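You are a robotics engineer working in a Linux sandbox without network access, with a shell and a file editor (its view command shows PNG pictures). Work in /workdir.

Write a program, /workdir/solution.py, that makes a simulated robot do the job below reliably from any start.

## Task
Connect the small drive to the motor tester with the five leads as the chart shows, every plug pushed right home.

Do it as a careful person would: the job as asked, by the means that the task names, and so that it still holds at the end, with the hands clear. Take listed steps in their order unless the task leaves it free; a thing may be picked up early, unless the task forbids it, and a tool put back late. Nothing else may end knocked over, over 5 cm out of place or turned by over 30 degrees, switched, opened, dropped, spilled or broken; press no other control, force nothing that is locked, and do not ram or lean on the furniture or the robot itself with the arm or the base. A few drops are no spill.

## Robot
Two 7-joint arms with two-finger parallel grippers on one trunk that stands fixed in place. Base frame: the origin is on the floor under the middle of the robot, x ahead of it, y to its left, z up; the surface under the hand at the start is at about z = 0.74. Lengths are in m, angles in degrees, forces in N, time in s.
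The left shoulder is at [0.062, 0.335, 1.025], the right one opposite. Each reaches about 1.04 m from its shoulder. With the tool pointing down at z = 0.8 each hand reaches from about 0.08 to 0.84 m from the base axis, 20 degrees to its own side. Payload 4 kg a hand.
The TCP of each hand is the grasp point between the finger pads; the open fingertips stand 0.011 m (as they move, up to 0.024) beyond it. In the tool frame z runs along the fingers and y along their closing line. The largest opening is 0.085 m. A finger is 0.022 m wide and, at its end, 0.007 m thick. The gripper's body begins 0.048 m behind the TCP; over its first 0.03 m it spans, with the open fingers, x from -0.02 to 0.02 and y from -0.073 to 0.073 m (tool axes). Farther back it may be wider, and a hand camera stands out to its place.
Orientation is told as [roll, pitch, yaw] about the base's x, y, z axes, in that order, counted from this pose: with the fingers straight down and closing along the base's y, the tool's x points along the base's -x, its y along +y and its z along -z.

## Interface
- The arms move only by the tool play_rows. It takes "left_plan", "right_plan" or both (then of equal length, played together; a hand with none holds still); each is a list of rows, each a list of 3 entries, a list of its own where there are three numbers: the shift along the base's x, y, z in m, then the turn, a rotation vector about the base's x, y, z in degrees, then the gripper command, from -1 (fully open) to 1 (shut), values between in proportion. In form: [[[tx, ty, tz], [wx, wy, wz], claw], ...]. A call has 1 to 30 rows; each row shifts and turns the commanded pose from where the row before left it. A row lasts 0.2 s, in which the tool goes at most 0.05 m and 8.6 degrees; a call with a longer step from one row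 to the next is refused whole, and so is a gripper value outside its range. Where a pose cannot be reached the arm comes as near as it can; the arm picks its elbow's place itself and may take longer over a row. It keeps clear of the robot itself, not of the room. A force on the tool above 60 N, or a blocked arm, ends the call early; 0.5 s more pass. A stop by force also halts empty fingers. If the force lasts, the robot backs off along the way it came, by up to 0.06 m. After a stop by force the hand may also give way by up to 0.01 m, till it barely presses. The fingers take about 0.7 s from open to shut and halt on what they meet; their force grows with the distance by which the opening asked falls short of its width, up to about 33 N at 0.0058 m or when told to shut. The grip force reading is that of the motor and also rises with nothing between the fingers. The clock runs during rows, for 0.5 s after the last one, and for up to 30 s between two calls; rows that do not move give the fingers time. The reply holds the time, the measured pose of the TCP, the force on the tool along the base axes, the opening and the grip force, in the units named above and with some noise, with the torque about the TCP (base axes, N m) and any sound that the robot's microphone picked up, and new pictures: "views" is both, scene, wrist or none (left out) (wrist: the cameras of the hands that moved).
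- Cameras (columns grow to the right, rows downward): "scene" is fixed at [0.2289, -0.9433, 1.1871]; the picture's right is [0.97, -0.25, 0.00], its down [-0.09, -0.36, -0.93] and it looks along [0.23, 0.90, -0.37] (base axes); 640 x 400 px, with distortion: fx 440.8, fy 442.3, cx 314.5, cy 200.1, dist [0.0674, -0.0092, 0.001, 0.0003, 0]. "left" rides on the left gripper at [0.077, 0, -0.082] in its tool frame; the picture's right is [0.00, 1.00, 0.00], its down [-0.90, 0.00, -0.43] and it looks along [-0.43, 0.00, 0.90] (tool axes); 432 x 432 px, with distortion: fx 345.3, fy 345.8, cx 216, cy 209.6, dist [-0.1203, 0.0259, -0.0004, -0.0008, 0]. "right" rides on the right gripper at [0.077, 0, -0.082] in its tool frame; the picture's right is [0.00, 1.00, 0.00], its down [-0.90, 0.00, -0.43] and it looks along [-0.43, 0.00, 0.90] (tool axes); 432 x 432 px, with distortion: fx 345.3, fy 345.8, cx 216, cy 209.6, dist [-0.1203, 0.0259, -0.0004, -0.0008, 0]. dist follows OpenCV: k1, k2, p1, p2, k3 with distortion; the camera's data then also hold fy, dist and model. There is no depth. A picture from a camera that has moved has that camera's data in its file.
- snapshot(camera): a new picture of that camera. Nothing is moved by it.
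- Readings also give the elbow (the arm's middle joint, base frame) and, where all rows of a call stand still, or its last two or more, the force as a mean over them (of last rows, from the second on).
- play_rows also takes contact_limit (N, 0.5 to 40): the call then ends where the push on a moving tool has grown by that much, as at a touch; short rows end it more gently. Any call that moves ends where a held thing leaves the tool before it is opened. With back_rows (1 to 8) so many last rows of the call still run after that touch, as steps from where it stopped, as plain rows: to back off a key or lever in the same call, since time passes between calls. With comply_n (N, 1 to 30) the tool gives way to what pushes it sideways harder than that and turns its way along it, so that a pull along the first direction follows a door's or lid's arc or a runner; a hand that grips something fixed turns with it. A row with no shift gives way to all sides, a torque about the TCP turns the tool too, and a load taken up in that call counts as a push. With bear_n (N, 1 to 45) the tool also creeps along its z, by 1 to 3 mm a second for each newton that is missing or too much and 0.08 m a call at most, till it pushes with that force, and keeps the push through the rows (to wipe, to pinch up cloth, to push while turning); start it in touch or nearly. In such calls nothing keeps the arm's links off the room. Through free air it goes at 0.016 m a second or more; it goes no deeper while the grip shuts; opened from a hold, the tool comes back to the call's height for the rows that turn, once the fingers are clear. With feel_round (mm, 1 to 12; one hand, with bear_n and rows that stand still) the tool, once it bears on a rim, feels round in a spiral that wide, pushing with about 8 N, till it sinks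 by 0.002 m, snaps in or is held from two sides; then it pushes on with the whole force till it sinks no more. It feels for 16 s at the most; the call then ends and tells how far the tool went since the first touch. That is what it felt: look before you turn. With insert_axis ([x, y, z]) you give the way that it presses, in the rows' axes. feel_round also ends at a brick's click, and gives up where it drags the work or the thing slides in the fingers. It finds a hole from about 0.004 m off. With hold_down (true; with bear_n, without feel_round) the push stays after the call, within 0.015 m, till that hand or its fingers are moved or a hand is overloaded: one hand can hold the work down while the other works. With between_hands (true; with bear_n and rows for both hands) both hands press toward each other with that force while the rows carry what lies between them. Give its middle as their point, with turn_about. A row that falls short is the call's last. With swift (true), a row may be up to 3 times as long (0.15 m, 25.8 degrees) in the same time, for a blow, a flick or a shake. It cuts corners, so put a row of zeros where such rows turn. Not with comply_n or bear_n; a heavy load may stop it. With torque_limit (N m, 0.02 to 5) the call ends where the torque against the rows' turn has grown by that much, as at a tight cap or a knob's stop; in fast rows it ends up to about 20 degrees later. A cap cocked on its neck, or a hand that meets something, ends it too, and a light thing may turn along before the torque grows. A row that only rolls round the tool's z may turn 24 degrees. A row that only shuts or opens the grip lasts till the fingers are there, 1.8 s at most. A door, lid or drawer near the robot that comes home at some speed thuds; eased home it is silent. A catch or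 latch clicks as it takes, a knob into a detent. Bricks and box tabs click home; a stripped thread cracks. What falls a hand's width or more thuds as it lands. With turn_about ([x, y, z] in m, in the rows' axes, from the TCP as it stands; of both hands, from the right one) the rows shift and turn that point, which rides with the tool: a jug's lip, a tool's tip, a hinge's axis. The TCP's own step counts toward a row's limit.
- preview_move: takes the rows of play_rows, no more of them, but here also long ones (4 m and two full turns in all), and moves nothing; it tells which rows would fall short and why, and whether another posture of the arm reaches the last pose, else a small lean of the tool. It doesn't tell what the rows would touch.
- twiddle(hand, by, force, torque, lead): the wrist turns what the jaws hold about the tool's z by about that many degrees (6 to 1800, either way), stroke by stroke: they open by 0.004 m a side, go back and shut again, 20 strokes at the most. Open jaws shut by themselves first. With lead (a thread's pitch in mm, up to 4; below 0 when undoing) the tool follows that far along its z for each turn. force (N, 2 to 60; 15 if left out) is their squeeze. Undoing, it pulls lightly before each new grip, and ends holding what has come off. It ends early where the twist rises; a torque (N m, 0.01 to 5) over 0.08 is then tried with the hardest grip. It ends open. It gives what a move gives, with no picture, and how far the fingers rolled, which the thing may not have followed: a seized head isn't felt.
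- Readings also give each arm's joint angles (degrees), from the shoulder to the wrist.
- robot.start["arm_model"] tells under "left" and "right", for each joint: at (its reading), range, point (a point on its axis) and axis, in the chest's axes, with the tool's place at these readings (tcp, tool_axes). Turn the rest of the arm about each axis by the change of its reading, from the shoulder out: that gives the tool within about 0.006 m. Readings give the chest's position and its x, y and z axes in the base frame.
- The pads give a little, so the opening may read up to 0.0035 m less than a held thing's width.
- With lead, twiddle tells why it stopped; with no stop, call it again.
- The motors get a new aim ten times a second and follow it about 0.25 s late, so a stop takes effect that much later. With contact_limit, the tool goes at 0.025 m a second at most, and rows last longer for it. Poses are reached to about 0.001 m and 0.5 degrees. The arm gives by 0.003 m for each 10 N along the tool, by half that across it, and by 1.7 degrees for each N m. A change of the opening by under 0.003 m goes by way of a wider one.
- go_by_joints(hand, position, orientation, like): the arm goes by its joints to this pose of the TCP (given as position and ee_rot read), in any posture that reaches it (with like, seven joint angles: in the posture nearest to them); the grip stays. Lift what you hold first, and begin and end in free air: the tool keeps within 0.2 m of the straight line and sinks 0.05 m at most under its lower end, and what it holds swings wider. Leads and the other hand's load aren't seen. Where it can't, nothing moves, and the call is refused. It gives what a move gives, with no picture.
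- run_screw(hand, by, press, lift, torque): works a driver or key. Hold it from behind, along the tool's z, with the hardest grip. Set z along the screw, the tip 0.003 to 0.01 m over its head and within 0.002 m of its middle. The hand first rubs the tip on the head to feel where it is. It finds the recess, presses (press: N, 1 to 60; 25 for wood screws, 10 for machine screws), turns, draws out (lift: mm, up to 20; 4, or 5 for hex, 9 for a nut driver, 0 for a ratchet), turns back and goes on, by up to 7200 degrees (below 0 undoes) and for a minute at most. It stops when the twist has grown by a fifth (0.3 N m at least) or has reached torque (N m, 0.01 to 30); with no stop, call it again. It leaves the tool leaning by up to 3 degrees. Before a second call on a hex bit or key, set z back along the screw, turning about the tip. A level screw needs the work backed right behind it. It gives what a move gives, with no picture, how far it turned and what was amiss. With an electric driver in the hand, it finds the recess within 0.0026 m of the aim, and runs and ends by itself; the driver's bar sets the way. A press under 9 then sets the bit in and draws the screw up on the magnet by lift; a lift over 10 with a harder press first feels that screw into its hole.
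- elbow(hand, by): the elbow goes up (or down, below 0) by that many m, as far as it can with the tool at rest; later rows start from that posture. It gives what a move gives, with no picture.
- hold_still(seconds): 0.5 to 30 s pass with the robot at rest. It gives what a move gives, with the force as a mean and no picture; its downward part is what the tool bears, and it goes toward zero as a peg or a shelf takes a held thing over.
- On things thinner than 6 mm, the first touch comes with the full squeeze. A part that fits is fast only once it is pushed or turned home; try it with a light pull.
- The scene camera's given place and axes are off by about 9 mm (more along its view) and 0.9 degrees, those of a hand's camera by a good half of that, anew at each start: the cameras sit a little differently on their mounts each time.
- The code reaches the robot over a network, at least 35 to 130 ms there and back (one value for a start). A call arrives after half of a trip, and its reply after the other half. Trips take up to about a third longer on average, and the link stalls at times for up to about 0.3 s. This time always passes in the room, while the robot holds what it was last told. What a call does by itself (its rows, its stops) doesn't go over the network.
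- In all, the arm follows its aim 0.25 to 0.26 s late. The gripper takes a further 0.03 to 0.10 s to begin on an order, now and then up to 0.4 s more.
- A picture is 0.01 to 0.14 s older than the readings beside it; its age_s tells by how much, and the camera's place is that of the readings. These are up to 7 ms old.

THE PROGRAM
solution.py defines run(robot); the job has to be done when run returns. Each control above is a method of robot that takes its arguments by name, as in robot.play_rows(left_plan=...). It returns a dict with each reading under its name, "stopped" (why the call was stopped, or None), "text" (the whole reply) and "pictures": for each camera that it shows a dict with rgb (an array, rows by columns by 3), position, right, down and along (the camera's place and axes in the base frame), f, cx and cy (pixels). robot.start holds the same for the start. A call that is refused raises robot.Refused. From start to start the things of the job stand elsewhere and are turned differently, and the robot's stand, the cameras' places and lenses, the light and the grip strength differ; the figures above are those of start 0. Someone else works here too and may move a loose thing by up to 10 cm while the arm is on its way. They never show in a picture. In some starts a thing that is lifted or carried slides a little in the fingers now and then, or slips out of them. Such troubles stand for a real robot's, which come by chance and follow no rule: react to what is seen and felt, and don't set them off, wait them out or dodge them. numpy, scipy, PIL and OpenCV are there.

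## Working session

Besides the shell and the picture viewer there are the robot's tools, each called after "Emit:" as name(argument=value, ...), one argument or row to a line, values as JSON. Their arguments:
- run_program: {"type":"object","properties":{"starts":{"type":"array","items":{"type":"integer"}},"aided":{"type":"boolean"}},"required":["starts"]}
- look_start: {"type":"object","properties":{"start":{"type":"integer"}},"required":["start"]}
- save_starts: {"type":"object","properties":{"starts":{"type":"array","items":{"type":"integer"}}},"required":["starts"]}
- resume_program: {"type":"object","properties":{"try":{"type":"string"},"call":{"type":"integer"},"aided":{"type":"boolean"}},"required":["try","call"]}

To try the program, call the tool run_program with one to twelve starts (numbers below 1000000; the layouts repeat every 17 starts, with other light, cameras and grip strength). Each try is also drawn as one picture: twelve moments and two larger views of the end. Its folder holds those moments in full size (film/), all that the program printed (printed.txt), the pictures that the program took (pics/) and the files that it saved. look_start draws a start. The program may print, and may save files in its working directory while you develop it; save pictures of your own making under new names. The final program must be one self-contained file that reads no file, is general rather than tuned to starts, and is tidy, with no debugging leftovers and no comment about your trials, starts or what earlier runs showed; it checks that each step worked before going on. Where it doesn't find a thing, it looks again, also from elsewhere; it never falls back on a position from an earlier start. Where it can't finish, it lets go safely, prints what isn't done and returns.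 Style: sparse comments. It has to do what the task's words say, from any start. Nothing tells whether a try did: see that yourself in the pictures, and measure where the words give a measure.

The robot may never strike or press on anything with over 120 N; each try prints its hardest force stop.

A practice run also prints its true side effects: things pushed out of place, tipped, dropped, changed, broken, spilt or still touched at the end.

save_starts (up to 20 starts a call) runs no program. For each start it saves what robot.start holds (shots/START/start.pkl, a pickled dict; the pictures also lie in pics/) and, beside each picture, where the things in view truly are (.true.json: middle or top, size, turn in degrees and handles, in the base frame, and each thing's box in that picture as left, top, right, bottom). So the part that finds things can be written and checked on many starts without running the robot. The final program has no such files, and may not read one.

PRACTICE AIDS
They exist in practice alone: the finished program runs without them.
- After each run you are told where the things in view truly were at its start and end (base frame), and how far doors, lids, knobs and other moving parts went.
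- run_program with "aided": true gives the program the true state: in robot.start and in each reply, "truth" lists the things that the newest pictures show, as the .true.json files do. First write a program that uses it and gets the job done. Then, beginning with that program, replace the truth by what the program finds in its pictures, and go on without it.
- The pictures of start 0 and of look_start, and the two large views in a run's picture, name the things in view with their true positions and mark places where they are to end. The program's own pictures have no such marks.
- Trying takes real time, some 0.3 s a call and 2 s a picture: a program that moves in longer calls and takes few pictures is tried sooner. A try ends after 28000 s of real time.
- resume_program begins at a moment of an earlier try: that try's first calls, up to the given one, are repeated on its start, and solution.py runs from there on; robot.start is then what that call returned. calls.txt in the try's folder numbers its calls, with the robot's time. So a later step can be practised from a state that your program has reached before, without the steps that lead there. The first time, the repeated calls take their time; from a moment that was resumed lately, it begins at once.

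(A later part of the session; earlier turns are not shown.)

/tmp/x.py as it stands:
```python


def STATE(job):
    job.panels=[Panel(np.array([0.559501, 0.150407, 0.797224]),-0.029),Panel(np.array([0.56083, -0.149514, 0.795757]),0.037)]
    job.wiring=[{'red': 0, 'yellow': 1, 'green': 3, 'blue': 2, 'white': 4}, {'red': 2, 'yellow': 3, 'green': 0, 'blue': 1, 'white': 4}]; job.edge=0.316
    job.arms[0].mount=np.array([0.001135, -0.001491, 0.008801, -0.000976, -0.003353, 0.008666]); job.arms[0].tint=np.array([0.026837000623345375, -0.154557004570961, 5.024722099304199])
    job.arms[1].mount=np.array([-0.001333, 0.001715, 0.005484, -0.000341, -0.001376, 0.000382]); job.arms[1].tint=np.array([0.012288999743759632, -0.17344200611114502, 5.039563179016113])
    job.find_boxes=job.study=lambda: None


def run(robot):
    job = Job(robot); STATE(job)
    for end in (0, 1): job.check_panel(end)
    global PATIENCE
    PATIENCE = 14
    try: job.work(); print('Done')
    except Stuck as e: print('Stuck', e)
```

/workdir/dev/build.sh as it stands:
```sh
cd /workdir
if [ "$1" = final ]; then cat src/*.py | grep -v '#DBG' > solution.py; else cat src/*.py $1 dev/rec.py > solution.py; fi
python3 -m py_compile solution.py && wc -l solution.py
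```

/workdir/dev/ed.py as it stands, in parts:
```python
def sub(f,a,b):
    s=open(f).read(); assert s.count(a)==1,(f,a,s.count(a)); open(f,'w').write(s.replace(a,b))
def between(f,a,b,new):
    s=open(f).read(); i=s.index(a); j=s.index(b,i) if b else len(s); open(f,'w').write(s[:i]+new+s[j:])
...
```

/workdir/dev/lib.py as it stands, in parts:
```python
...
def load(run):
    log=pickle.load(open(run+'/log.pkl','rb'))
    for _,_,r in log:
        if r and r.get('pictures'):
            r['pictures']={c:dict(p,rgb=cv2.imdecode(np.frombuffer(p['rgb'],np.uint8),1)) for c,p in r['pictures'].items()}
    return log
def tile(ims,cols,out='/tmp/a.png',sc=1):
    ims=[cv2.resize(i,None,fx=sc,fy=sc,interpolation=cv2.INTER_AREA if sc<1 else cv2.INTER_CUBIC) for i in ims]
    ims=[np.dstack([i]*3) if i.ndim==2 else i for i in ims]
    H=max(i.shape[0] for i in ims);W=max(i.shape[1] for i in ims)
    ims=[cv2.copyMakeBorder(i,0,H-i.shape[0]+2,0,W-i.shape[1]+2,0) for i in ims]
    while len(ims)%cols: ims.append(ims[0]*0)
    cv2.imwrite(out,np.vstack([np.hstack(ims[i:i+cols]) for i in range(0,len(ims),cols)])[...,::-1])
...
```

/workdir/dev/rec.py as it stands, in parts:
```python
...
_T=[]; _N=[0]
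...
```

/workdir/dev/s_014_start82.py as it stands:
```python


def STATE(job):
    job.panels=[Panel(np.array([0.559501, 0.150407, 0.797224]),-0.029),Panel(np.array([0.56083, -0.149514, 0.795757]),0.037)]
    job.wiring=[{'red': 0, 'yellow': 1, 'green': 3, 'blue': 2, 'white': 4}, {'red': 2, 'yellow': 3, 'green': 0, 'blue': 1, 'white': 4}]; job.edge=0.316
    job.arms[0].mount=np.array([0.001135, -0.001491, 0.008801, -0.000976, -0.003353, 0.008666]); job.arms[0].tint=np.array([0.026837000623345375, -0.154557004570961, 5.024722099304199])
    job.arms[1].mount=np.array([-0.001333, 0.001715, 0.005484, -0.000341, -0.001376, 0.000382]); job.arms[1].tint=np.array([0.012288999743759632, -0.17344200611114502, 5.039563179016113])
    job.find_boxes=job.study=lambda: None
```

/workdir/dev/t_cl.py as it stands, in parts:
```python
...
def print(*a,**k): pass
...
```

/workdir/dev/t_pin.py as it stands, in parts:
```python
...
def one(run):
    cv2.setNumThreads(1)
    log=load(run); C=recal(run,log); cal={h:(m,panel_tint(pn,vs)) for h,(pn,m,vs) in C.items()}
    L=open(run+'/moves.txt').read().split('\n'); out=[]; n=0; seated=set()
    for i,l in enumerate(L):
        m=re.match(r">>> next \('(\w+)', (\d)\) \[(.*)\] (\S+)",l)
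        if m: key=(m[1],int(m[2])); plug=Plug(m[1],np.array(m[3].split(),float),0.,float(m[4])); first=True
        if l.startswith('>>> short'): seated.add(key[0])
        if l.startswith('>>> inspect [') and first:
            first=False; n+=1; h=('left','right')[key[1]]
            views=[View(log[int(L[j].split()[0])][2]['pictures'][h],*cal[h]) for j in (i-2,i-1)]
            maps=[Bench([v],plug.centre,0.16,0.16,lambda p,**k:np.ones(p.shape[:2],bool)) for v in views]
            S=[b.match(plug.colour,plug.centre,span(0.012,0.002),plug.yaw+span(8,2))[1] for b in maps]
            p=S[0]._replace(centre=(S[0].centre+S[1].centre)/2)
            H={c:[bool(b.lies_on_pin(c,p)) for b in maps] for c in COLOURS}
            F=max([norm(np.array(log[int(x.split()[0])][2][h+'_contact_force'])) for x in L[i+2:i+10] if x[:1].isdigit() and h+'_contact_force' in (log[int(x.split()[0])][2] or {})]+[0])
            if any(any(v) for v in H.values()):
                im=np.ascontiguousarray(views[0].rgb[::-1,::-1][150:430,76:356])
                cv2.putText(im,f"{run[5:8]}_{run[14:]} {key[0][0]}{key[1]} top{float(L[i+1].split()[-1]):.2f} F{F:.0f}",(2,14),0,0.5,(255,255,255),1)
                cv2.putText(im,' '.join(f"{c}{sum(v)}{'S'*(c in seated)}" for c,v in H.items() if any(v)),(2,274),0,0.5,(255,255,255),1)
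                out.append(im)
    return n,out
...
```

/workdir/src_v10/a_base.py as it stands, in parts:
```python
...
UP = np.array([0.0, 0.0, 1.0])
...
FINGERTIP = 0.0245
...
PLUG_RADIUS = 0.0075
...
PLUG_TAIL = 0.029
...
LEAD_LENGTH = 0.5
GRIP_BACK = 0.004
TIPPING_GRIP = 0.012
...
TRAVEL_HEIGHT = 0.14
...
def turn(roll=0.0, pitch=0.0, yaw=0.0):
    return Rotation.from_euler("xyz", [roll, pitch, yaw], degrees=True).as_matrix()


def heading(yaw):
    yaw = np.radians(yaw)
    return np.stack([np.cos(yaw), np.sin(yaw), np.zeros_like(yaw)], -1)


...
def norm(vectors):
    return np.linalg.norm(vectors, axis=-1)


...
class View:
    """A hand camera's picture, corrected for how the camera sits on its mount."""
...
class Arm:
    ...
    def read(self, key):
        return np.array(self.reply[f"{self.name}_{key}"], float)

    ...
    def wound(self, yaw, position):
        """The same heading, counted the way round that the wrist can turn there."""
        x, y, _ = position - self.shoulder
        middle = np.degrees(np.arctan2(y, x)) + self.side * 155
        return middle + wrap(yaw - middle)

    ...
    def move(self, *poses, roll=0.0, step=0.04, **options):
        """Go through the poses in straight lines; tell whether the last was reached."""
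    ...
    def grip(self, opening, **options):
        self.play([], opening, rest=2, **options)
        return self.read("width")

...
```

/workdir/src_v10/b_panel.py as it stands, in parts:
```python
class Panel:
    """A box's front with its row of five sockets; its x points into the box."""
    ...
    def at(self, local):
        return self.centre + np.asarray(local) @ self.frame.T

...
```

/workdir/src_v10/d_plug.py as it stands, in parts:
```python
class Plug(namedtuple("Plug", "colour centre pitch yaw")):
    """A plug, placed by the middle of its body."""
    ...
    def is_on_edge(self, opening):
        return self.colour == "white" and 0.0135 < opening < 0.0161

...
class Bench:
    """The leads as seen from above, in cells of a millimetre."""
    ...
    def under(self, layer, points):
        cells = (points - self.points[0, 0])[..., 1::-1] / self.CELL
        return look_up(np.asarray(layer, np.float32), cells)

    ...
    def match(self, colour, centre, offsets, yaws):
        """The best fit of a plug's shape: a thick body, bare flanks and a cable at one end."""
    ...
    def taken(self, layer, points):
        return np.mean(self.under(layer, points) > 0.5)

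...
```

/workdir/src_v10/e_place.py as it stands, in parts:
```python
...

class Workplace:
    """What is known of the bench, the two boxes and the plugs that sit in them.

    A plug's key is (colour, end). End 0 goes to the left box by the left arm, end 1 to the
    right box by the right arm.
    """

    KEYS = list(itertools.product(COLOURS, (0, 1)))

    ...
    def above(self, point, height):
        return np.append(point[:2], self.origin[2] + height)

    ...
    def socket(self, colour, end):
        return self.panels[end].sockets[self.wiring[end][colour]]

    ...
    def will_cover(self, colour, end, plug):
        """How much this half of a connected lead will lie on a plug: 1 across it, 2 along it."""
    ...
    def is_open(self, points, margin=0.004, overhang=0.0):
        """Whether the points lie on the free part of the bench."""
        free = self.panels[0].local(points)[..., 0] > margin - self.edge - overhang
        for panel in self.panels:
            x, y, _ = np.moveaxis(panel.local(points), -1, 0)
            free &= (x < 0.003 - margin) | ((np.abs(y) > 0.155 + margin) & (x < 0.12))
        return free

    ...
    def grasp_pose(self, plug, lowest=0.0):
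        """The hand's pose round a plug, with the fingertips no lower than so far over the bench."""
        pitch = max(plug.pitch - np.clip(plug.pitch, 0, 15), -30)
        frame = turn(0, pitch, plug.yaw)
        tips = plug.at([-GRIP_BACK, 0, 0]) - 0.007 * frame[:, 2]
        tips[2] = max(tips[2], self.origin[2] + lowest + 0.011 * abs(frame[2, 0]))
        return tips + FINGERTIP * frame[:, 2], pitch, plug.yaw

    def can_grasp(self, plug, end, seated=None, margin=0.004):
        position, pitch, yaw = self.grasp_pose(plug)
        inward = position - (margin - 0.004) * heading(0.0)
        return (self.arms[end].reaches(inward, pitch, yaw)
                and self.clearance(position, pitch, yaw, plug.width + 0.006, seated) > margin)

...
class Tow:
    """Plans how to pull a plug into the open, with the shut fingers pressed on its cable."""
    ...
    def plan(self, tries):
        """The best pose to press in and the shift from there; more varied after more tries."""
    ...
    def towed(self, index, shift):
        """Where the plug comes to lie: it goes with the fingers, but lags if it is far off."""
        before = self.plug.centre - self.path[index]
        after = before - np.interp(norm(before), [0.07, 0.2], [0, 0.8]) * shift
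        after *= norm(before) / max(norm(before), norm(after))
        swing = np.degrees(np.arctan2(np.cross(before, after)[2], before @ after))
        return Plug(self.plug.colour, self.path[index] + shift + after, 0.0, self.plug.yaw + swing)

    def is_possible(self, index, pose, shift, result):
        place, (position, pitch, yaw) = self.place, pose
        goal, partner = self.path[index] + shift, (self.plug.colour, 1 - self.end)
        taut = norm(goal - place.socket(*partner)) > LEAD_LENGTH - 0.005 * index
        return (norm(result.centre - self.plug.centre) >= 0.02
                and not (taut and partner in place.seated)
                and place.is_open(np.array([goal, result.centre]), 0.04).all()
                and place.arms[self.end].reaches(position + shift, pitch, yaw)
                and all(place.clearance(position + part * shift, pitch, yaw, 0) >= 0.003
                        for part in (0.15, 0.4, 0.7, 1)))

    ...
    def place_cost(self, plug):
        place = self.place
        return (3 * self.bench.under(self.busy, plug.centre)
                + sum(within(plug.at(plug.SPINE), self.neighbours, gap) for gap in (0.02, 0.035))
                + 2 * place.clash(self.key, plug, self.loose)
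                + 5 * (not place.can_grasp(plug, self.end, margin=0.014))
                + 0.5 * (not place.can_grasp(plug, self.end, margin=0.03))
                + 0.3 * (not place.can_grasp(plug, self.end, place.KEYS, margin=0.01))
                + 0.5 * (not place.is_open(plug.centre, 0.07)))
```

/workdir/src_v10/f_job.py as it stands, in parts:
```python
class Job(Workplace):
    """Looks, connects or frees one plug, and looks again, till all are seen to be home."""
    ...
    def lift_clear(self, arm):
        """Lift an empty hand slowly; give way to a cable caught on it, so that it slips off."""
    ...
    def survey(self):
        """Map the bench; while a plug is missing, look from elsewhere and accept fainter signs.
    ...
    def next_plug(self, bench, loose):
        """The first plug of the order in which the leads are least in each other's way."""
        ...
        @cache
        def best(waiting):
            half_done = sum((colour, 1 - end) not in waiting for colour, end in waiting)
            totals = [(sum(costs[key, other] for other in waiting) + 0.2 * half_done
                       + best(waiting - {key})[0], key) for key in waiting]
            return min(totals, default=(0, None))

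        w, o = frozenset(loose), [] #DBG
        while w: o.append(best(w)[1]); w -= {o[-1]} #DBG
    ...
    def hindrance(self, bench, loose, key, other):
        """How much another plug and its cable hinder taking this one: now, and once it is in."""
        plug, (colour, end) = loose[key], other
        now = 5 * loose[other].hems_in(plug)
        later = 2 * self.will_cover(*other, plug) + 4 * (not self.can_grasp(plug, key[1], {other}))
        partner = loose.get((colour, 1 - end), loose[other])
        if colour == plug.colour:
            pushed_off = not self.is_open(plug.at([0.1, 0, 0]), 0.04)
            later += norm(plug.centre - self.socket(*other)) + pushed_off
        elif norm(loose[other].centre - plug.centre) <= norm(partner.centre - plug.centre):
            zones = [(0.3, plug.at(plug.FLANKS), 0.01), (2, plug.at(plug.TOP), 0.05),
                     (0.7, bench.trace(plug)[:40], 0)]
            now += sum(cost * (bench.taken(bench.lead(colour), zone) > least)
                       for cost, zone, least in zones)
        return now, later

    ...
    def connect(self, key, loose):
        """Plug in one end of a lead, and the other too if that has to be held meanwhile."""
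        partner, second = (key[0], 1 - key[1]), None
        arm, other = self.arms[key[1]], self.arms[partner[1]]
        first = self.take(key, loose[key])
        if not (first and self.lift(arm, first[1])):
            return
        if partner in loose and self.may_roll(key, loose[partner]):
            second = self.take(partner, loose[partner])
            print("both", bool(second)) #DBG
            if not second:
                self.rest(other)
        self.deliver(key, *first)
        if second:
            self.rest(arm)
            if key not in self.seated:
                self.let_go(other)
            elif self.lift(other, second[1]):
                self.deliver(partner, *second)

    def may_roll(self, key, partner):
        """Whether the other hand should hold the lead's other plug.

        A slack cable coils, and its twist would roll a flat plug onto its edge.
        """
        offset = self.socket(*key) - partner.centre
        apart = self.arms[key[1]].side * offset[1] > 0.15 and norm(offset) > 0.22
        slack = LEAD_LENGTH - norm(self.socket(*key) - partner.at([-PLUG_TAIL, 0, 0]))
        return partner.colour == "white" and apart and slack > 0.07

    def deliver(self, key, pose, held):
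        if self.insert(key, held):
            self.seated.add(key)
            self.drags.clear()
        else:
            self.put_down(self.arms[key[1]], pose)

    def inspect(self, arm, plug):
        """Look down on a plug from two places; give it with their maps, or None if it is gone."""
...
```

View /tmp/a.png

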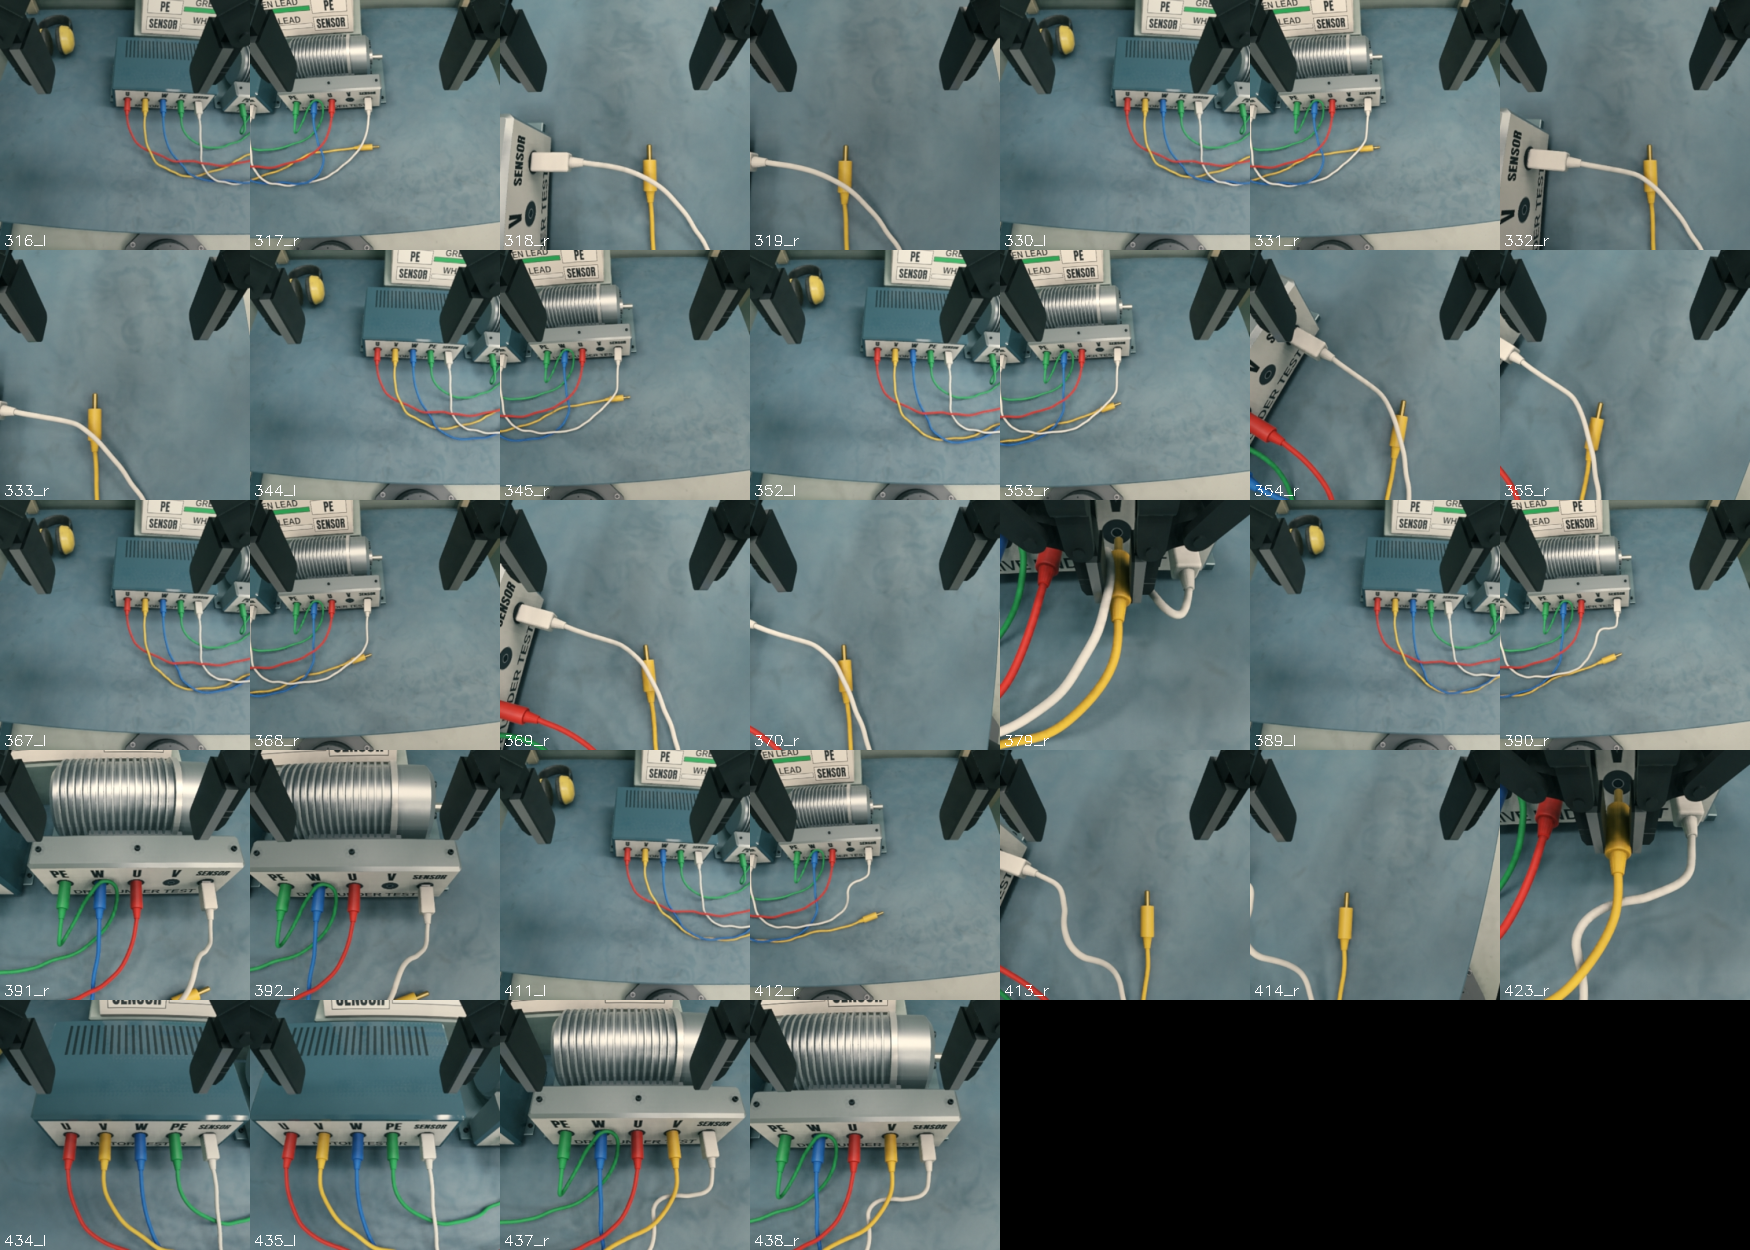

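```bash
cd /workdir && cat dev/prep.py dev/mk_rounds.py dev/t_tow.py dev/t_ord.py dev/ed.py dev/lib.py
```

```text
import sys; sys.path.insert(0,'/workdir/dev')
from lib import *
import os
SRC=''.join(open(f).read() for f in sorted(glob.glob('/workdir/src/*.py')))
open('/tmp/all_src.py','w').write(SRC)
exec(compile(SRC,'/tmp/all_src.py','exec'))
PX=[.56,.56,.61,.66,.51,.61,.61,.66,.66,.61,.61,.61,.56,.61,.56,.66,.61]
MY=[-.1,0,-.1,-.1,.05,-.1,.05,-.1,0,-.15,0,-.05,-.05,0,0,-.1,0]
def recal(run,log):
    k=int(run.split('start')[1])%17; out={}
    for h,s in (('left',1),('right',-1)):
        pics=[r['pictures'][h] for n,_,r in log[1:28] if r and n=='play_rows' and h in (r.get('pictures') or {}) and r[h+'_position'][2]<0.99 and r[h+'_width']>0.08][:6]
        panel=Panel(np.array([PX[k],MY[k]+s*.15,.797]),0); mount=np.zeros(6); S=[]
        for p in pics:
            v=View(p,mount); seen={i:q for i in range(5) if (q:=measure_socket(v,panel,i)) is not None}
            if len(seen)>2: S.append((p,seen)); panel,mount,err=adjust(panel,mount,S)
        out[h]=(panel,mount,[View(p,mount) for p,_ in S])
    return out
def true_plugs(r):
    out=[]
    for t in r.get('truth') or []:
        if t['name'].endswith('plug'): out.append(t)
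    return out
def compare(plug,T):
    T=[t for t in T if t['name'].startswith(plug.colour)]
    if not T: return 'no truth'
    c=plug.at([0.0005 if plug.colour=='white' else 0.003,0,0])
    t=min(T,key=lambda t:norm(np.array(t['centre'])-c))
    return f"err {((c-t['centre'])@plug.frame*1000).round(1)} dyaw {(plug.yaw-t['yaw'])%180-90:.1f} yaw {plug.yaw:.0f} pitch {plug.pitch:.1f} tilt {t.get('tilt')}"
PAL=np.array([[255,0,0],[255,220,0],[0,200,0],[40,90,255],[255,255,255]])
def paint(b):
    im=np.einsum('kxy,kc->xyc',b.leads,PAL)+b.top[...,None]*40
    return np.ascontiguousarray(np.clip(im,0,255).astype(np.uint8))
def draw(plug,view,im=None):
    im=cv2.resize(view.rgb,None,fx=3,fy=3,interpolation=cv2.INTER_CUBIC)
    P=view.project(plug.at(outline(plug,view)[0]))
    for p in P: cv2.circle(im,tuple(np.round(p*3+1).astype(int).tolist()),1,(255,0,255),-1)
    c=np.clip((P.mean(0)*3).astype(int),[150,260],[1296-150,1296-260])
    return im[c[1]-260:c[1]+260,c[0]-150:c[0]+150][::-1,::-1]
exec(open('/workdir/dev/prep.py').read())
from multiprocessing import Pool
W=[dict(red=0,yellow=1,blue=2,green=3,white=4),dict(green=0,blue=1,red=2,yellow=3,white=4)]
def one(run):
    cv2.setNumThreads(1)
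    log=load(run); C=recal(run,log); cal={h:(m,panel_tint(pn,vs)) for h,(pn,m,vs) in C.items()}
    P=[C['left'][0],C['right'][0]]
    L=open(run+'/moves.txt').read().split('\n'); snaps=[]; passes=[]; rounds=[]; odd=False; seated=set()
    for l in L:
        if ' snapshot ' in l: snaps.append(int(l.split()[0]))
        if l.startswith('>>> SURVEY'):
            passes.append(snaps[-2:]); odd|='missing []' not in l or 'BAD' in l
        if l.startswith('>>> next'): rounds.append((passes,odd)); passes=[]; odd=False
    out=[]
    for passes,odd in rounds:
        T={c:[] for c in COLOURS}
        for i in sum(passes,[]):
            for t in log[i][2].get('truth') or []:
                if t['name'].endswith(' plug'):
                    c=t['name'].split()[0]; p=np.array(t['centre']); s=[e for e in (0,1) if norm(P[e].sockets[W[e][c]]-p)<0.02]
                    if s: seated.add((c,s[0]))
                    elif not within(p,T[c],0.01): T[c].append(p)
        V=[[(dict(p,rgb=cv2.imencode('.png',p['rgb'])[1]),*cal[h]) for i in ps for h,p in log[i][2]['pictures'].items()] for ps in passes]
        out.append(dict(views=V,odd=odd,seated=set(seated),truth=T))
    return run,[(p.centre,p.yaw) for p in P],out
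if __name__=='__main__':
    with Pool(2) as pool: R=pool.map(one,sorted(glob.glob('runs/02[0-48]_*')))
    pickle.dump(R,open('dev/rounds.pkl','wb')); print(sum(len(r[2]) for r in R),sum(x['odd'] for r in R for x in r[2]))
import glob,re,pickle,numpy as np,os
rows=[]
for d in sorted(glob.glob('runs/02[0-9]*')+glob.glob('runs/0[34]*')):
    if not os.path.exists(d+'/log.pkl'): continue
    L=open(d+'/moves.txt').read().split('\n')
    if not any(l.startswith('>>> drag') for l in L): continue
    log=pickle.load(open(d+'/log.pkl','rb')); n=0
    for l in L:
        m=re.match(r'(\d+) ',l)
        if m: n=int(m[1])
        if l.startswith('>>> next'): yaw=float(l.split()[-1])
        m=re.match(r">>> drag \('(\w+)', (\d)\) \[(.*?)\] cost \S+ \[(.*?)\] \S+ \S+ \[(.*?)\]",l)
        if not m: continue
        c,p,s=(np.array(m[i].split(),float) for i in (3,4,5))
        pull=[i for i in range(n+1,min(n+7,len(log))) if 'bear_n' in log[i][1]]
        if not pull or log[pull[0]][2]['stopped']: continue
        snaps=[i for i in range(pull[0],len(log)) if log[i][0]=='snapshot'][:2]
        T=[np.r_[t['centre'],t['yaw']+90] for i in snaps for t in log[i][2].get('truth',[]) if t['name']==m[1]+' plug']
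        if not T: continue
        t=min(T,key=lambda t:np.linalg.norm(t[:3]-c-s/2))
        rows.append((d,c,p,s,t,yaw))
pickle.dump(rows,open('dev/tows.pkl','wb'))
exec(open('/workdir/dev/prep.py').read())
import time
S=pickle.load(open('dev/surv.pkl','rb'))
start=pickle.load(open(sorted(glob.glob('shots/*/start.pkl'))[0],'rb'))
class R: pass
R.start=start
seen=set()
for run,(P,V,T) in S.items():
    k=int(run.split('start')[1])%17
    if k in seen: continue
    seen.add(k)
    job=Job(R); job.panels=[Panel(*p) for p in P]; job.edge=0.314
    job.wiring=[dict(red=0,yellow=1,blue=2,green=3,white=4),dict(green=0,blue=1,red=2,yellow=3,white=4)]
    assert job.socket('red',0)[1]>job.socket('white',0)[1]
    vs=[View(p,m,t) for p,m,t in V]
    b=Bench(vs,job.origin+[-0.15,0,PLUG_RADIUS],0.56,1.3,job.is_open)
    loose={}
    for c in COLOURS: loose.update(job.name_ends(c,b.find_plugs(c),1.0))
    ready={k:p for k,p in loose.items() if job.can_grasp(p,k[1])}
    t=time.time(); print(k,len(loose),len(ready),end=' '); job.next_plug(b,ready)
print(time.time()-t)
def sub(f,a,b):
    s=open(f).read(); assert s.count(a)==1,(f,a,s.count(a)); open(f,'w').write(s.replace(a,b))
def between(f,a,b,new):
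    s=open(f).read(); i=s.index(a); j=s.index(b,i) if b else len(s); open(f,'w').write(s[:i]+new+s[j:])
A,B,C,D,E,J=['/workdir/src/'+n+'.py' for n in ('a_base','b_panel','c_chart','d_plug','e_place','f_job')]
import pickle, cv2, numpy as np, glob, sys
np.set_printoptions(precision=4,suppress=True,linewidth=170)
def load(run):
    log=pickle.load(open(run+'/log.pkl','rb'))
    for _,_,r in log:
        if r and r.get('pictures'):
            r['pictures']={c:dict(p,rgb=cv2.imdecode(np.frombuffer(p['rgb'],np.uint8),1)) for c,p in r['pictures'].items()}
    return log
def tile(ims,cols,out='/tmp/a.png',sc=1):
    ims=[cv2.resize(i,None,fx=sc,fy=sc,interpolation=cv2.INTER_AREA if sc<1 else cv2.INTER_CUBIC) for i in ims]
    ims=[np.dstack([i]*3) if i.ndim==2 else i for i in ims]
    H=max(i.shape[0] for i in ims);W=max(i.shape[1] for i in ims)
    ims=[cv2.copyMakeBorder(i,0,H-i.shape[0]+2,0,W-i.shape[1]+2,0) for i in ims]
    while len(ims)%cols: ims.append(ims[0]*0)
    cv2.imwrite(out,np.vstack([np.hstack(ims[i:i+cols]) for i in range(0,len(ims),cols)])[...,::-1])
def tag(im,t):
    im=np.ascontiguousarray(im).copy(); cv2.putText(im,str(t),(4,16),0,0.55,(255,255,0),1); return im
if __name__=='__main__':
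    log=load(sys.argv[1]); a,b=int(sys.argv[2]),int(sys.argv[3])
    ims=[tag(p['rgb'][::-1,::-1],f'{i} {c}') for i,(_,_,r) in enumerate(log) if a<=i<=b and r and r.get('pictures') for c,p in r['pictures'].items() if c!='scene']
    tile(ims,int(sys.argv[4]) if len(sys.argv)>4 else 4,sc=float(sys.argv[5]) if len(sys.argv)>5 else 1)
```

```bash
cd /workdir && python3 - <<'E'
exec(open('dev/ed.py').read())
sub(J,'''
        @cache
        def best(waiting):
            half_done = sum((colour, 1 - end) not in waiting for colour, end in waiting)
            totals = [(sum(costs[key, other] for other in waiting) + 0.2 * half_done
                       + best(waiting - {key})[0], key) for key in waiting]
''','''        followers = {other_end(key) for key in loose if self.needs_both_hands(key, loose)}

        @cache
        def best(waiting):
            half_done = {key for key in waiting if other_end(key) not in waiting}
            totals = [(sum(costs[key, other] for other in waiting) + 0.2 * len(half_done)
                       + best(waiting - {key})[0], key) for key in half_done & followers or waiting]
''')
between(J,'    def may_roll(','    def deliver(','''    def needs_both_hands(self, key, loose):
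        """Whether the other hand should hold the lead's other plug while this one goes in.

        A slack cable coils, and its twist would roll a flat plug onto its edge.
        """
        partner = loose.get(other_end(key))
        if partner is None or partner.colour != "white":
            return False
        offset = self.socket(*key) - partner.centre
        slack = LEAD_LENGTH - norm(self.socket(*key) - partner.at([-PLUG_TAIL, 0, 0]))
        return self.arms[key[1]].side * offset[1] > 0.15 and norm(offset) > 0.22 and slack > 0.07

''')
sub(J,'if partner in loose and self.may_roll(key, loose[partner]):','if self.needs_both_hands(key, loose):')
sub(J,'partner, second = (key[0], 1 - key[1]), None','partner, second = other_end(key), None')
sub(J,'plug, (colour, end) = loose[key], other\n','plug, colour = loose[key], other[0]\n')
sub(J,'loose.get((colour, 1 - end), loose[other])','loose.get(other_end(other), loose[other])')
sub(E,'(self.plug.colour, 1 - self.end)\n','other_end(self.key)\n')
sub(E,'class Workplace:','''def other_end(key):
    return key[0], 1 - key[1]


class Workplace:''')
E
sed -i "s#sorted(glob.glob('runs/02\[0-48\]_\*'))#sorted(glob.glob('runs/02[1-489]_*')+glob.glob('runs/043*'))#" dev/mk_rounds.py; time python3 dev/mk_rounds.py
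cat > dev/mk_loose.py <<'E'
exec(open('/workdir/dev/prep.py').read())
from multiprocessing import Pool
W=[dict(red=0,yellow=1,blue=2,green=3,white=4),dict(green=0,blue=1,red=2,yellow=3,white=4)]
R=pickle.load(open('dev/rounds.pkl','rb'))
class RB: start=pickle.load(open(sorted(glob.glob('shots/*/start.pkl'))[0],'rb'))
def SURVEY(job,b,loose): job.n+=1
def mkjob(k):
    job=Job(RB); job.panels=[Panel(*p) for p in R[k][1]]; job.edge=0.314; job.wiring=W
    job.rest=lambda *a,**k:0; job.review_sockets=lambda v:0
    return job
def views(r): return [[View(dict(p,rgb=cv2.imdecode(p['rgb'],1)),m,t) for p,m,t in ps] for ps in r['views']]
def one(k):
    cv2.setNumThreads(1); job=mkjob(k); out=[]
    for n,r in enumerate(R[k][2]):
        V=views(r); job.seated=r['seated']; job.n=0; [job.last_seen.pop(k,0) for k in job.seated]
        for e,arm in enumerate(job.arms): arm.view=lambda e=e:V[job.n if job.n<len(V) else 0][e]
        out.append({k:tuple(p) for k,p in job.survey()[1].items()})
    return out
def state(k,n):
    job=mkjob(k); r=R[k][2][n]; job.seated=r['seated']
    return job,Bench(views(r)[0],job.origin+[-0.15,0,PLUG_RADIUS],0.56,1.3,job.is_open),{q:Plug(*p) for q,p in LO[k][n].items()}
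if sys.argv[0].endswith('mk_loose.py'):
    with Pool(2) as pool: pickle.dump(pool.map(one,range(len(R)),1),open('dev/loose.pkl','wb'))
else: LO=pickle.load(open('dev/loose.pkl','rb'))
E
(time python3 dev/mk_loose.py) > /tmp/mk.txt 2>&1 &
sleep 420; cat /tmp/mk.txt
```

```text
1118 110
real	1m13.496s
user	2m10.408s
sys	0m5.506s
```

```bash
cd /workdir && for i in $(seq 56); do [ -f dev/loose.pkl ] && break; sleep 10; done; cat /tmp/mk.txt; ls -la dev/loose.pkl; ps aux | grep mk_loose | head -3
```

```text
real	13m14.094s
user	24m49.676s
sys	1m4.943s
-rw-r--r-- 1 agent agent 726291 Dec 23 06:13 dev/loose.pkl
agent    13520  0.0  0.0   4320  2636 ?        S    06:13   0:00 grep mk_loose
```

```bash
cd /workdir && cat > dev/t_ord2.py <<'E'
exec(open('/workdir/dev/mk_loose.py').read())
import io,contextlib
def one(k):
    cv2.setNumThreads(1); out=[]
    for n in range(len(R[k][2])):
        if not {('white',0),('white',1)}<=LO[k][n].keys(): continue
        job=mkjob(k); job.seated=R[k][2][n]['seated']
        if not all(job.can_grasp(Plug(*p),q[1]) for q,p in LO[k][n].items()): continue
        job,b,loose=state(k,n); res=[]
        for new in (1,0):
            if not new: job.needs_both_hands=lambda *a:False
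            f=io.StringIO()
            with contextlib.redirect_stdout(f): job.next_plug(b,loose)
            res.append(f.getvalue().strip()[6:])
        if res[0].split()[0]!=res[1].split()[0]: out.append(f"{R[k][0][5:]} L{int(R[k][0].split('start')[1])%17} {n}\n  old {res[1]}\n  new {res[0]}")
    return out
with Pool(2) as pool:
    for o in pool.imap(one,[k for k in range(len(R)) if R[k][0][5:8] in('024','028','029','043')]):
        for l in o: print(l)
E
time python3 dev/t_ord2.py
```

```text
024_start150 L14 4
  old white0 green0 red0 red1 yellow0 yellow1 white1 blue1 blue0 3.94
  new yellow0 yellow1 red1 white0 white1 green0 red0 blue1 blue0 5.24
028_start2003 L14 5
  old white0 red0 red1 yellow0 yellow1 white1 blue1 blue0 3.47
  new yellow0 yellow1 red1 white0 white1 red0 blue1 blue0 3.9
028_start2004 L15 9
  old white0 red0 blue0 blue1 white1 2.25
  new blue0 blue1 white0 white1 red0 3.66
029_start185 L15 11
  old white0 red0 white1 1.12
  new red0 white0 white1 1.35
043_start4026 L14 4
  old white0 red0 red1 yellow0 yellow1 white1 blue1 blue0 3.47
  new red1 yellow1 white0 white1 yellow0 red0 blue1 blue0 4.0
real	3m25.375s
user	6m24.222s
sys	0m18.803s
```

```bash
cd /workdir && cat > dev/t_cov2.py <<'E'
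exec(open('/workdir/dev/mk_loose.py').read())
import re,io,contextlib
def cases():
    for k,(run,_,rounds) in enumerate(R):
        n=-1; dr=Counter()
        for l in open(run+'/moves.txt'):
            if l.startswith('>>> next'): n+=1
            if l.startswith('>>> short'): dr.clear()
            m=re.match(r">>> drag (\('\w+', \d\))",l)
            if m:
                key=eval(m[1]); dr[key]+=1
                if key not in LO[k][n]: continue
                job=mkjob(k); job.seated=S=rounds[n]['seated']; p=Plug(*LO[k][n][key])
                cov=sum(job.will_cover(*o,p) for o in S if other_end(o) in S)
                if cov>0.25 and job.can_grasp(p,key[1]): yield k,n,key,dr[key]-1
def one(c):
    cv2.setNumThreads(1); k,n,key,tries=c; job,b,loose=state(k,n)
    im=np.ascontiguousarray(np.clip(np.einsum('kxy,kc->xyc',b.leads,PAL)+job.is_open(b.points)[...,None]*40,0,255).astype(np.uint8))
    px=lambda p:tuple(int(v) for v in (p-b.points[0,0])[1::-1]*1000)
    t=Tow(job,b,key,loose); f=io.StringIO()
    with contextlib.redirect_stdout(f): plan=t.plan(0)
    if plan:
        pose,shift=plan; i=norm(t.path[:,:2]-pose[0][:2]).argmin(); r=t.towed(i,shift)
        cv2.arrowedLine(im,px(t.path[i]),px(t.path[i]+shift),(0,255,255),1); cv2.line(im,px(r.at([-.017,0,0])),px(r.at([.017,0,0])),(255,0,255),5)
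    x,y=px(loose[key].centre); im=cv2.copyMakeBorder(im,150,150,150,150,0)[y:y+300,x:x+300][::-1,::-1]
    return tag(im,f"{R[k][0][5:].replace('start','')} {n} {key[0][0]}{key[1]} t{tries} {f.getvalue().split('cost')[-1][:4]}")
C=list(cases()); print(len(C)); C=[c for c in C if c[3]<1 or c[1]%3==0]; print(len(C))
with Pool(2) as pool: tile(pool.map(one,C[-24:]),6)
E
time python3 dev/t_cov2.py
```

```text
26
18
real	0m39.313s
user	1m10.042s
sys	0m1.842s
```

View /tmp/a.png

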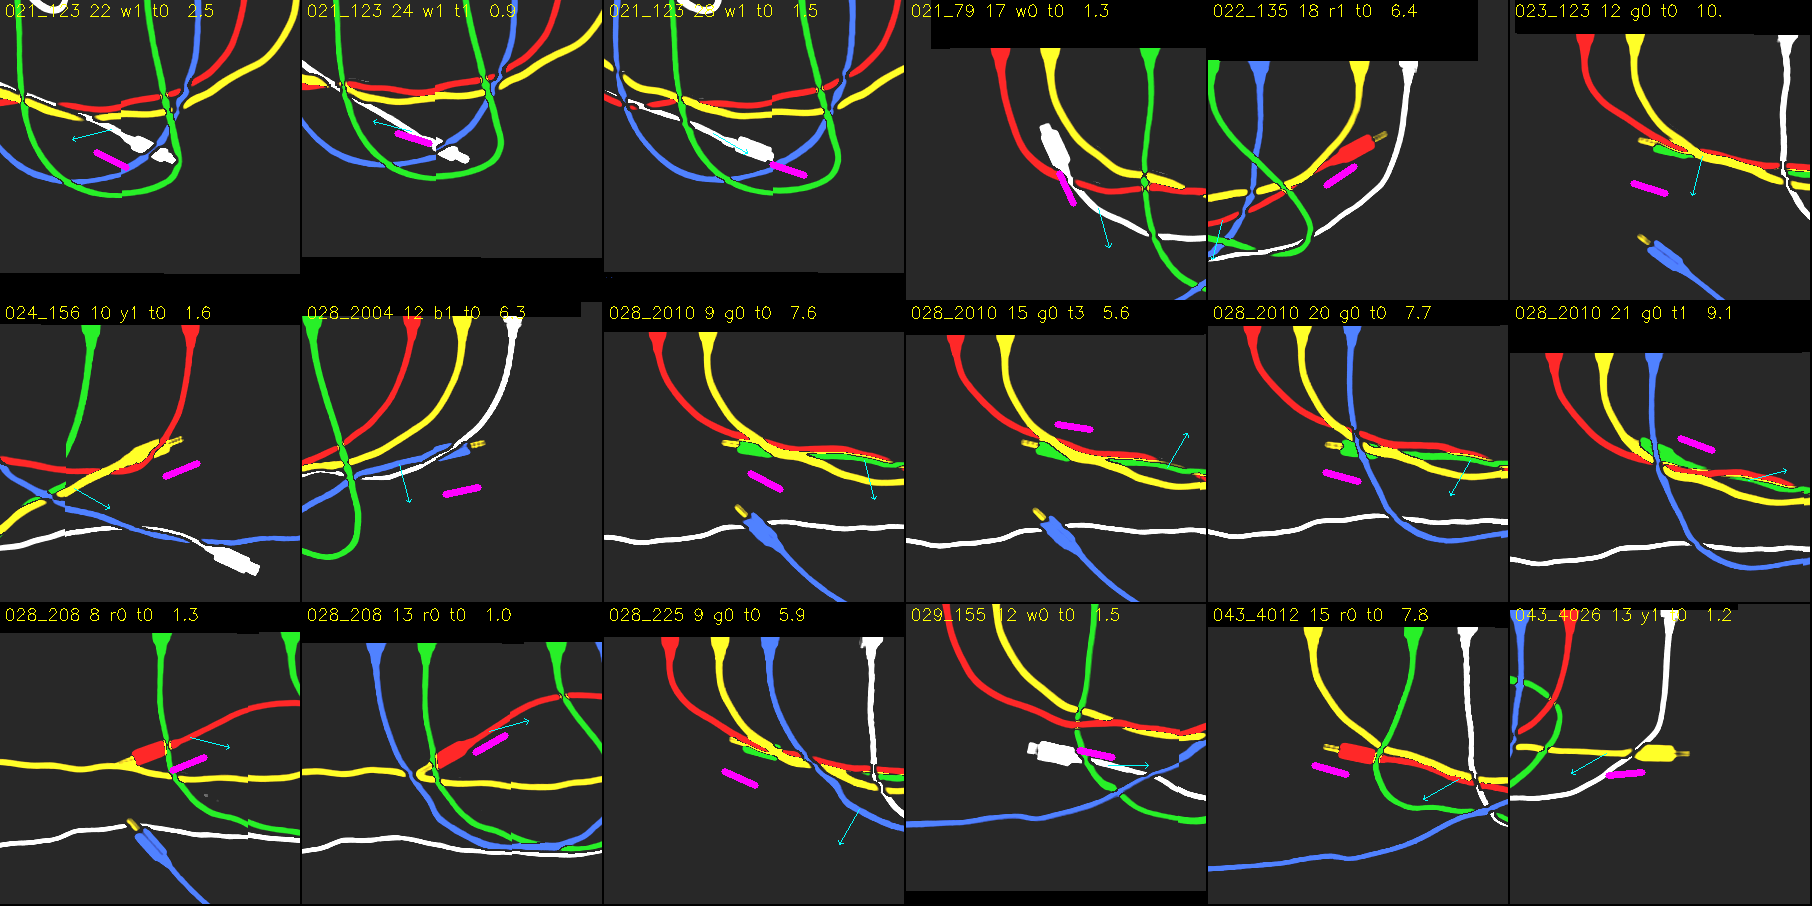

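```bash
cd /workdir && python3 - <<'E'
exec(open('dev/ed.py').read())
sub(E,'''        place = self.place
        return (3 * self.bench.under(self.busy, plug.centre)
''','''        place, zones = self.place, (plug.TOP, plug.FLANKS)
        return (3 * self.bench.under(self.busy, plug.centre)
                + 3 * sum(self.bench.taken(self.connected, plug.at(zone)) for zone in zones)
''')
E
time python3 dev/t_cov2.py
```

```text
26
18
real	0m38.218s
user	1m8.837s
sys	0m1.609s
```

View /tmp/a.png

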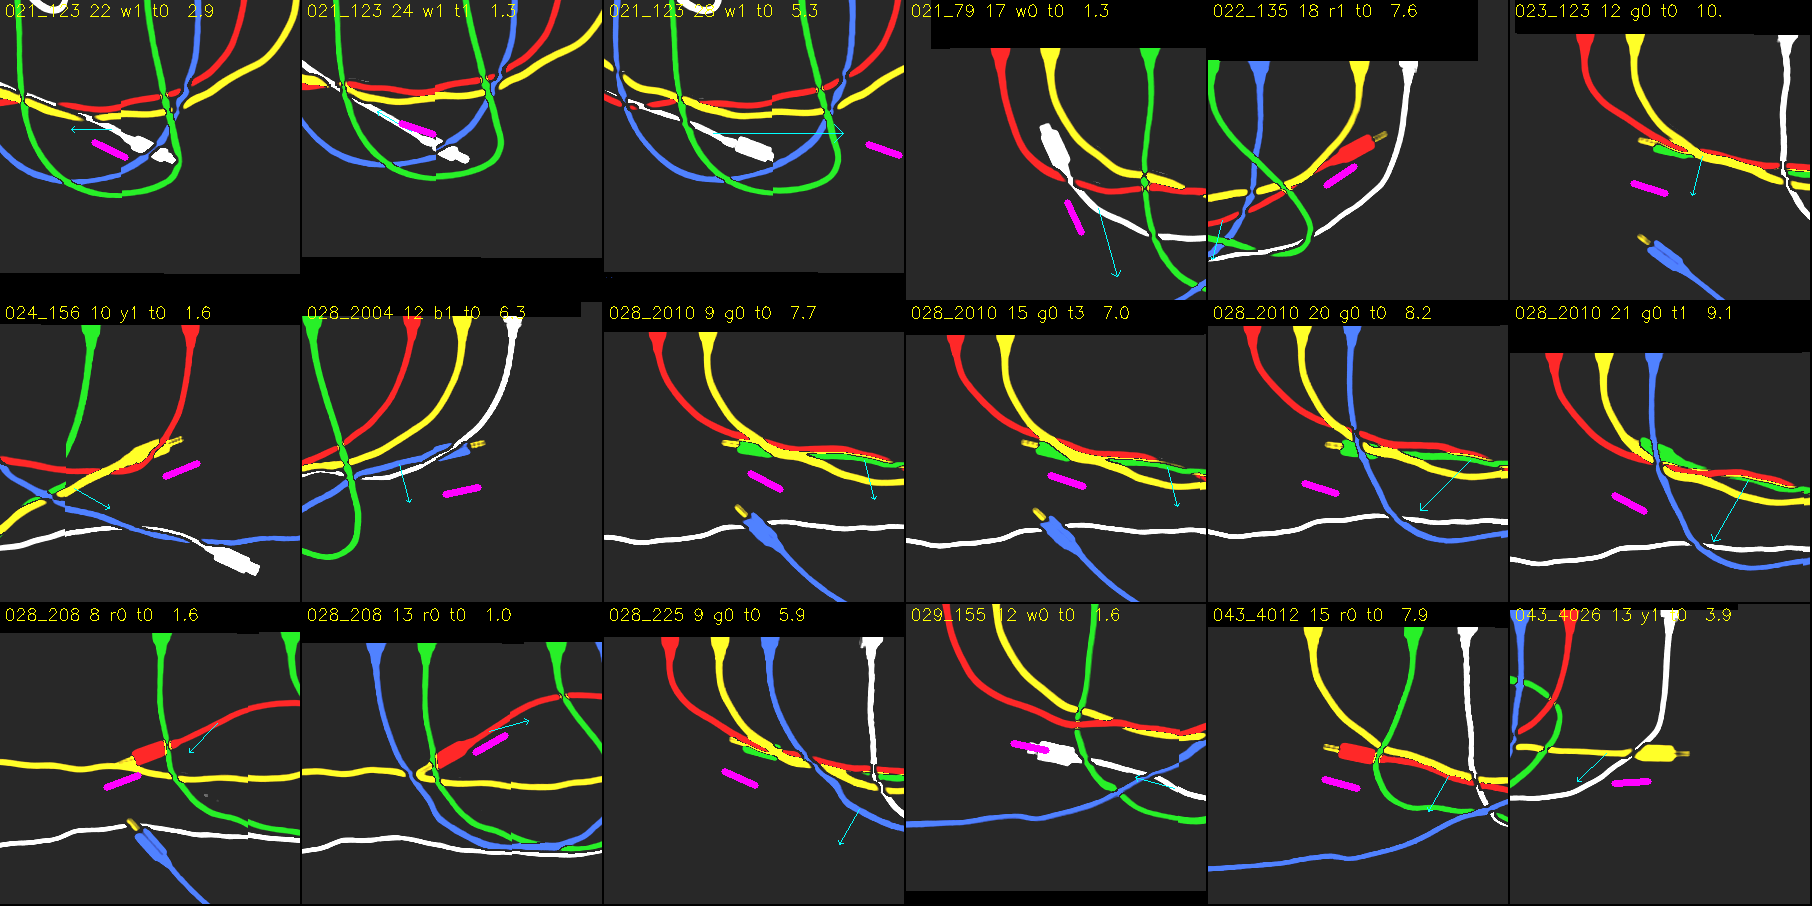

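```bash
cd /workdir && sed -n '1,3p;225,232p' runs/042_start82/calls.txt; wc -l runs/042_start82/calls.txt; grep -n "next ('white', 1) \[ 0.4202" -B7 runs/042_start82/moves.txt | cut -c1-150; awk '$2>866 && $2<885' runs/042_start82/calls.txt
```

```text
1 1.0 s play_rows
2 2.2 s play_rows
3 4.2 s play_rows
225 456.3 s play_rows
226 457.3 s play_rows
227 460.1 s play_rows
228 462.9 s play_rows
229 464.8 s play_rows
230 467.6 s play_rows
231 470.6 s play_rows
232 472.2 s play_rows
678 runs/042_start82/calls.txt
244-179 play_rows 867.2 (1)  r [0.4251, -0.2787, 0.8285] [0.1, -0.4, -11.9] [0.0, -0.9, -0.8] 0.0598 [-31, 42, -59, 118, 50, 49, 111] 
245-180 play_rows 876.2 (8) {'contact_limit': 4} r [0.4245, -0.2789, 1.04] [0.1, -0.5, -11.9] [-0.8, 0.3, 0.0] 0.0598 [-47, 27, -80, 96, 27, 79, 131] 
246-181 play_rows 878.0 (2)  r [0.374, -0.2395, 1.1477] [0.0, 3.2, -3.3] [-0.1, -0.1, 0.4] 0.0854 [-46, 21, -88, 82, 19, 99, 137] 
247-182 snapshot None (1)  ['taken']
248-183 snapshot None (1)  ['taken']
249->>> SURVEY 9 edge 0.316 missing []  
250->>> order white1 0.2
251:>>> next ('white', 1) [ 0.4202 -0.3476  0.747 ] -46
406 867.2 s play_rows
407 876.2 s play_rows
408 878.0 s play_rows
409 878.2 s snapshot
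410 878.3 s snapshot
411 884.1 s play_rows
```

```bash
cd /workdir && cat > dev/x_tip2.py <<'E'


def WHITE(tag):
    print(tag.upper(), [(t['centre'], t['yaw'], t['foot_top_z'], t.get('tilt')) for t in _T[-1] if t['name'] == 'white plug' and t['centre'][1] < 0])


def run(robot):
    job = Job(robot); STATE(job); key = ('white', 1); arm = job.arms[1]
    job.seated = set(job.KEYS) - {key}
    for dx, dy, swing, roll in VARIANTS:
        bench, loose = job.survey()
        plug, maps = job.inspect(arm, loose[key]); WHITE('before')
        position, pitch, yaw = job.grasp_pose(plug, 0.002); yaw = arm.wound(yaw, position); plug = plug._replace(yaw=yaw)
        arm.move((job.above(position, TRAVEL_HEIGHT), 0, yaw), opening=0.023, rest=3)
        arm.move((position, 0, yaw), step=0.02)
        print('Width', arm.grip(0.0), yaw)
        if not plug.is_on_edge(arm.read('width')): return
        arm.grip(0.023); arm.move(job.grasp_pose(plug, TIPPING_GRIP)); arm.grip(0.0)
        arm.shift(0.03 * UP)
        new = yaw + swing; side = np.sign(roll)
        spot = job.above(plug.at([-0.08, 0, 0]) + 0.08 * heading(new) + [dx, dy, 0], 0)
        goal = spot + turn(roll, 0, new) @ [-GRIP_BACK, side * PLUG_RADIUS, FINGERTIP + TIPPING_GRIP]
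        arm.move((job.above(goal, 0.065), 0, new))
        print('Roll', arm.move((goal + 0.03 * UP, 0, new), roll=roll))
        arm.shift(-0.033 * UP, 0.004, contact_limit=2, look=True); WHITE('down')
        arm.grip(0.019, look=True); WHITE('opened')
        arm.move((goal + 0.02 * heading(new - side * 90), 0, new), roll=roll, step=0.004, look=True); WHITE('out')
        arm.move((job.above(goal, 0.065), 0, new), look=True); WHITE('up')
        job.lift_clear(arm)
E
(cat dev/s_014_start82.py dev/x_tip2.py; echo "VARIANTS=[(-0.07,0,0,-57),(0,0,0,57)]") > /tmp/x.py; sh dev/build.sh /tmp/x.py
```

```text
1540 solution.py
```

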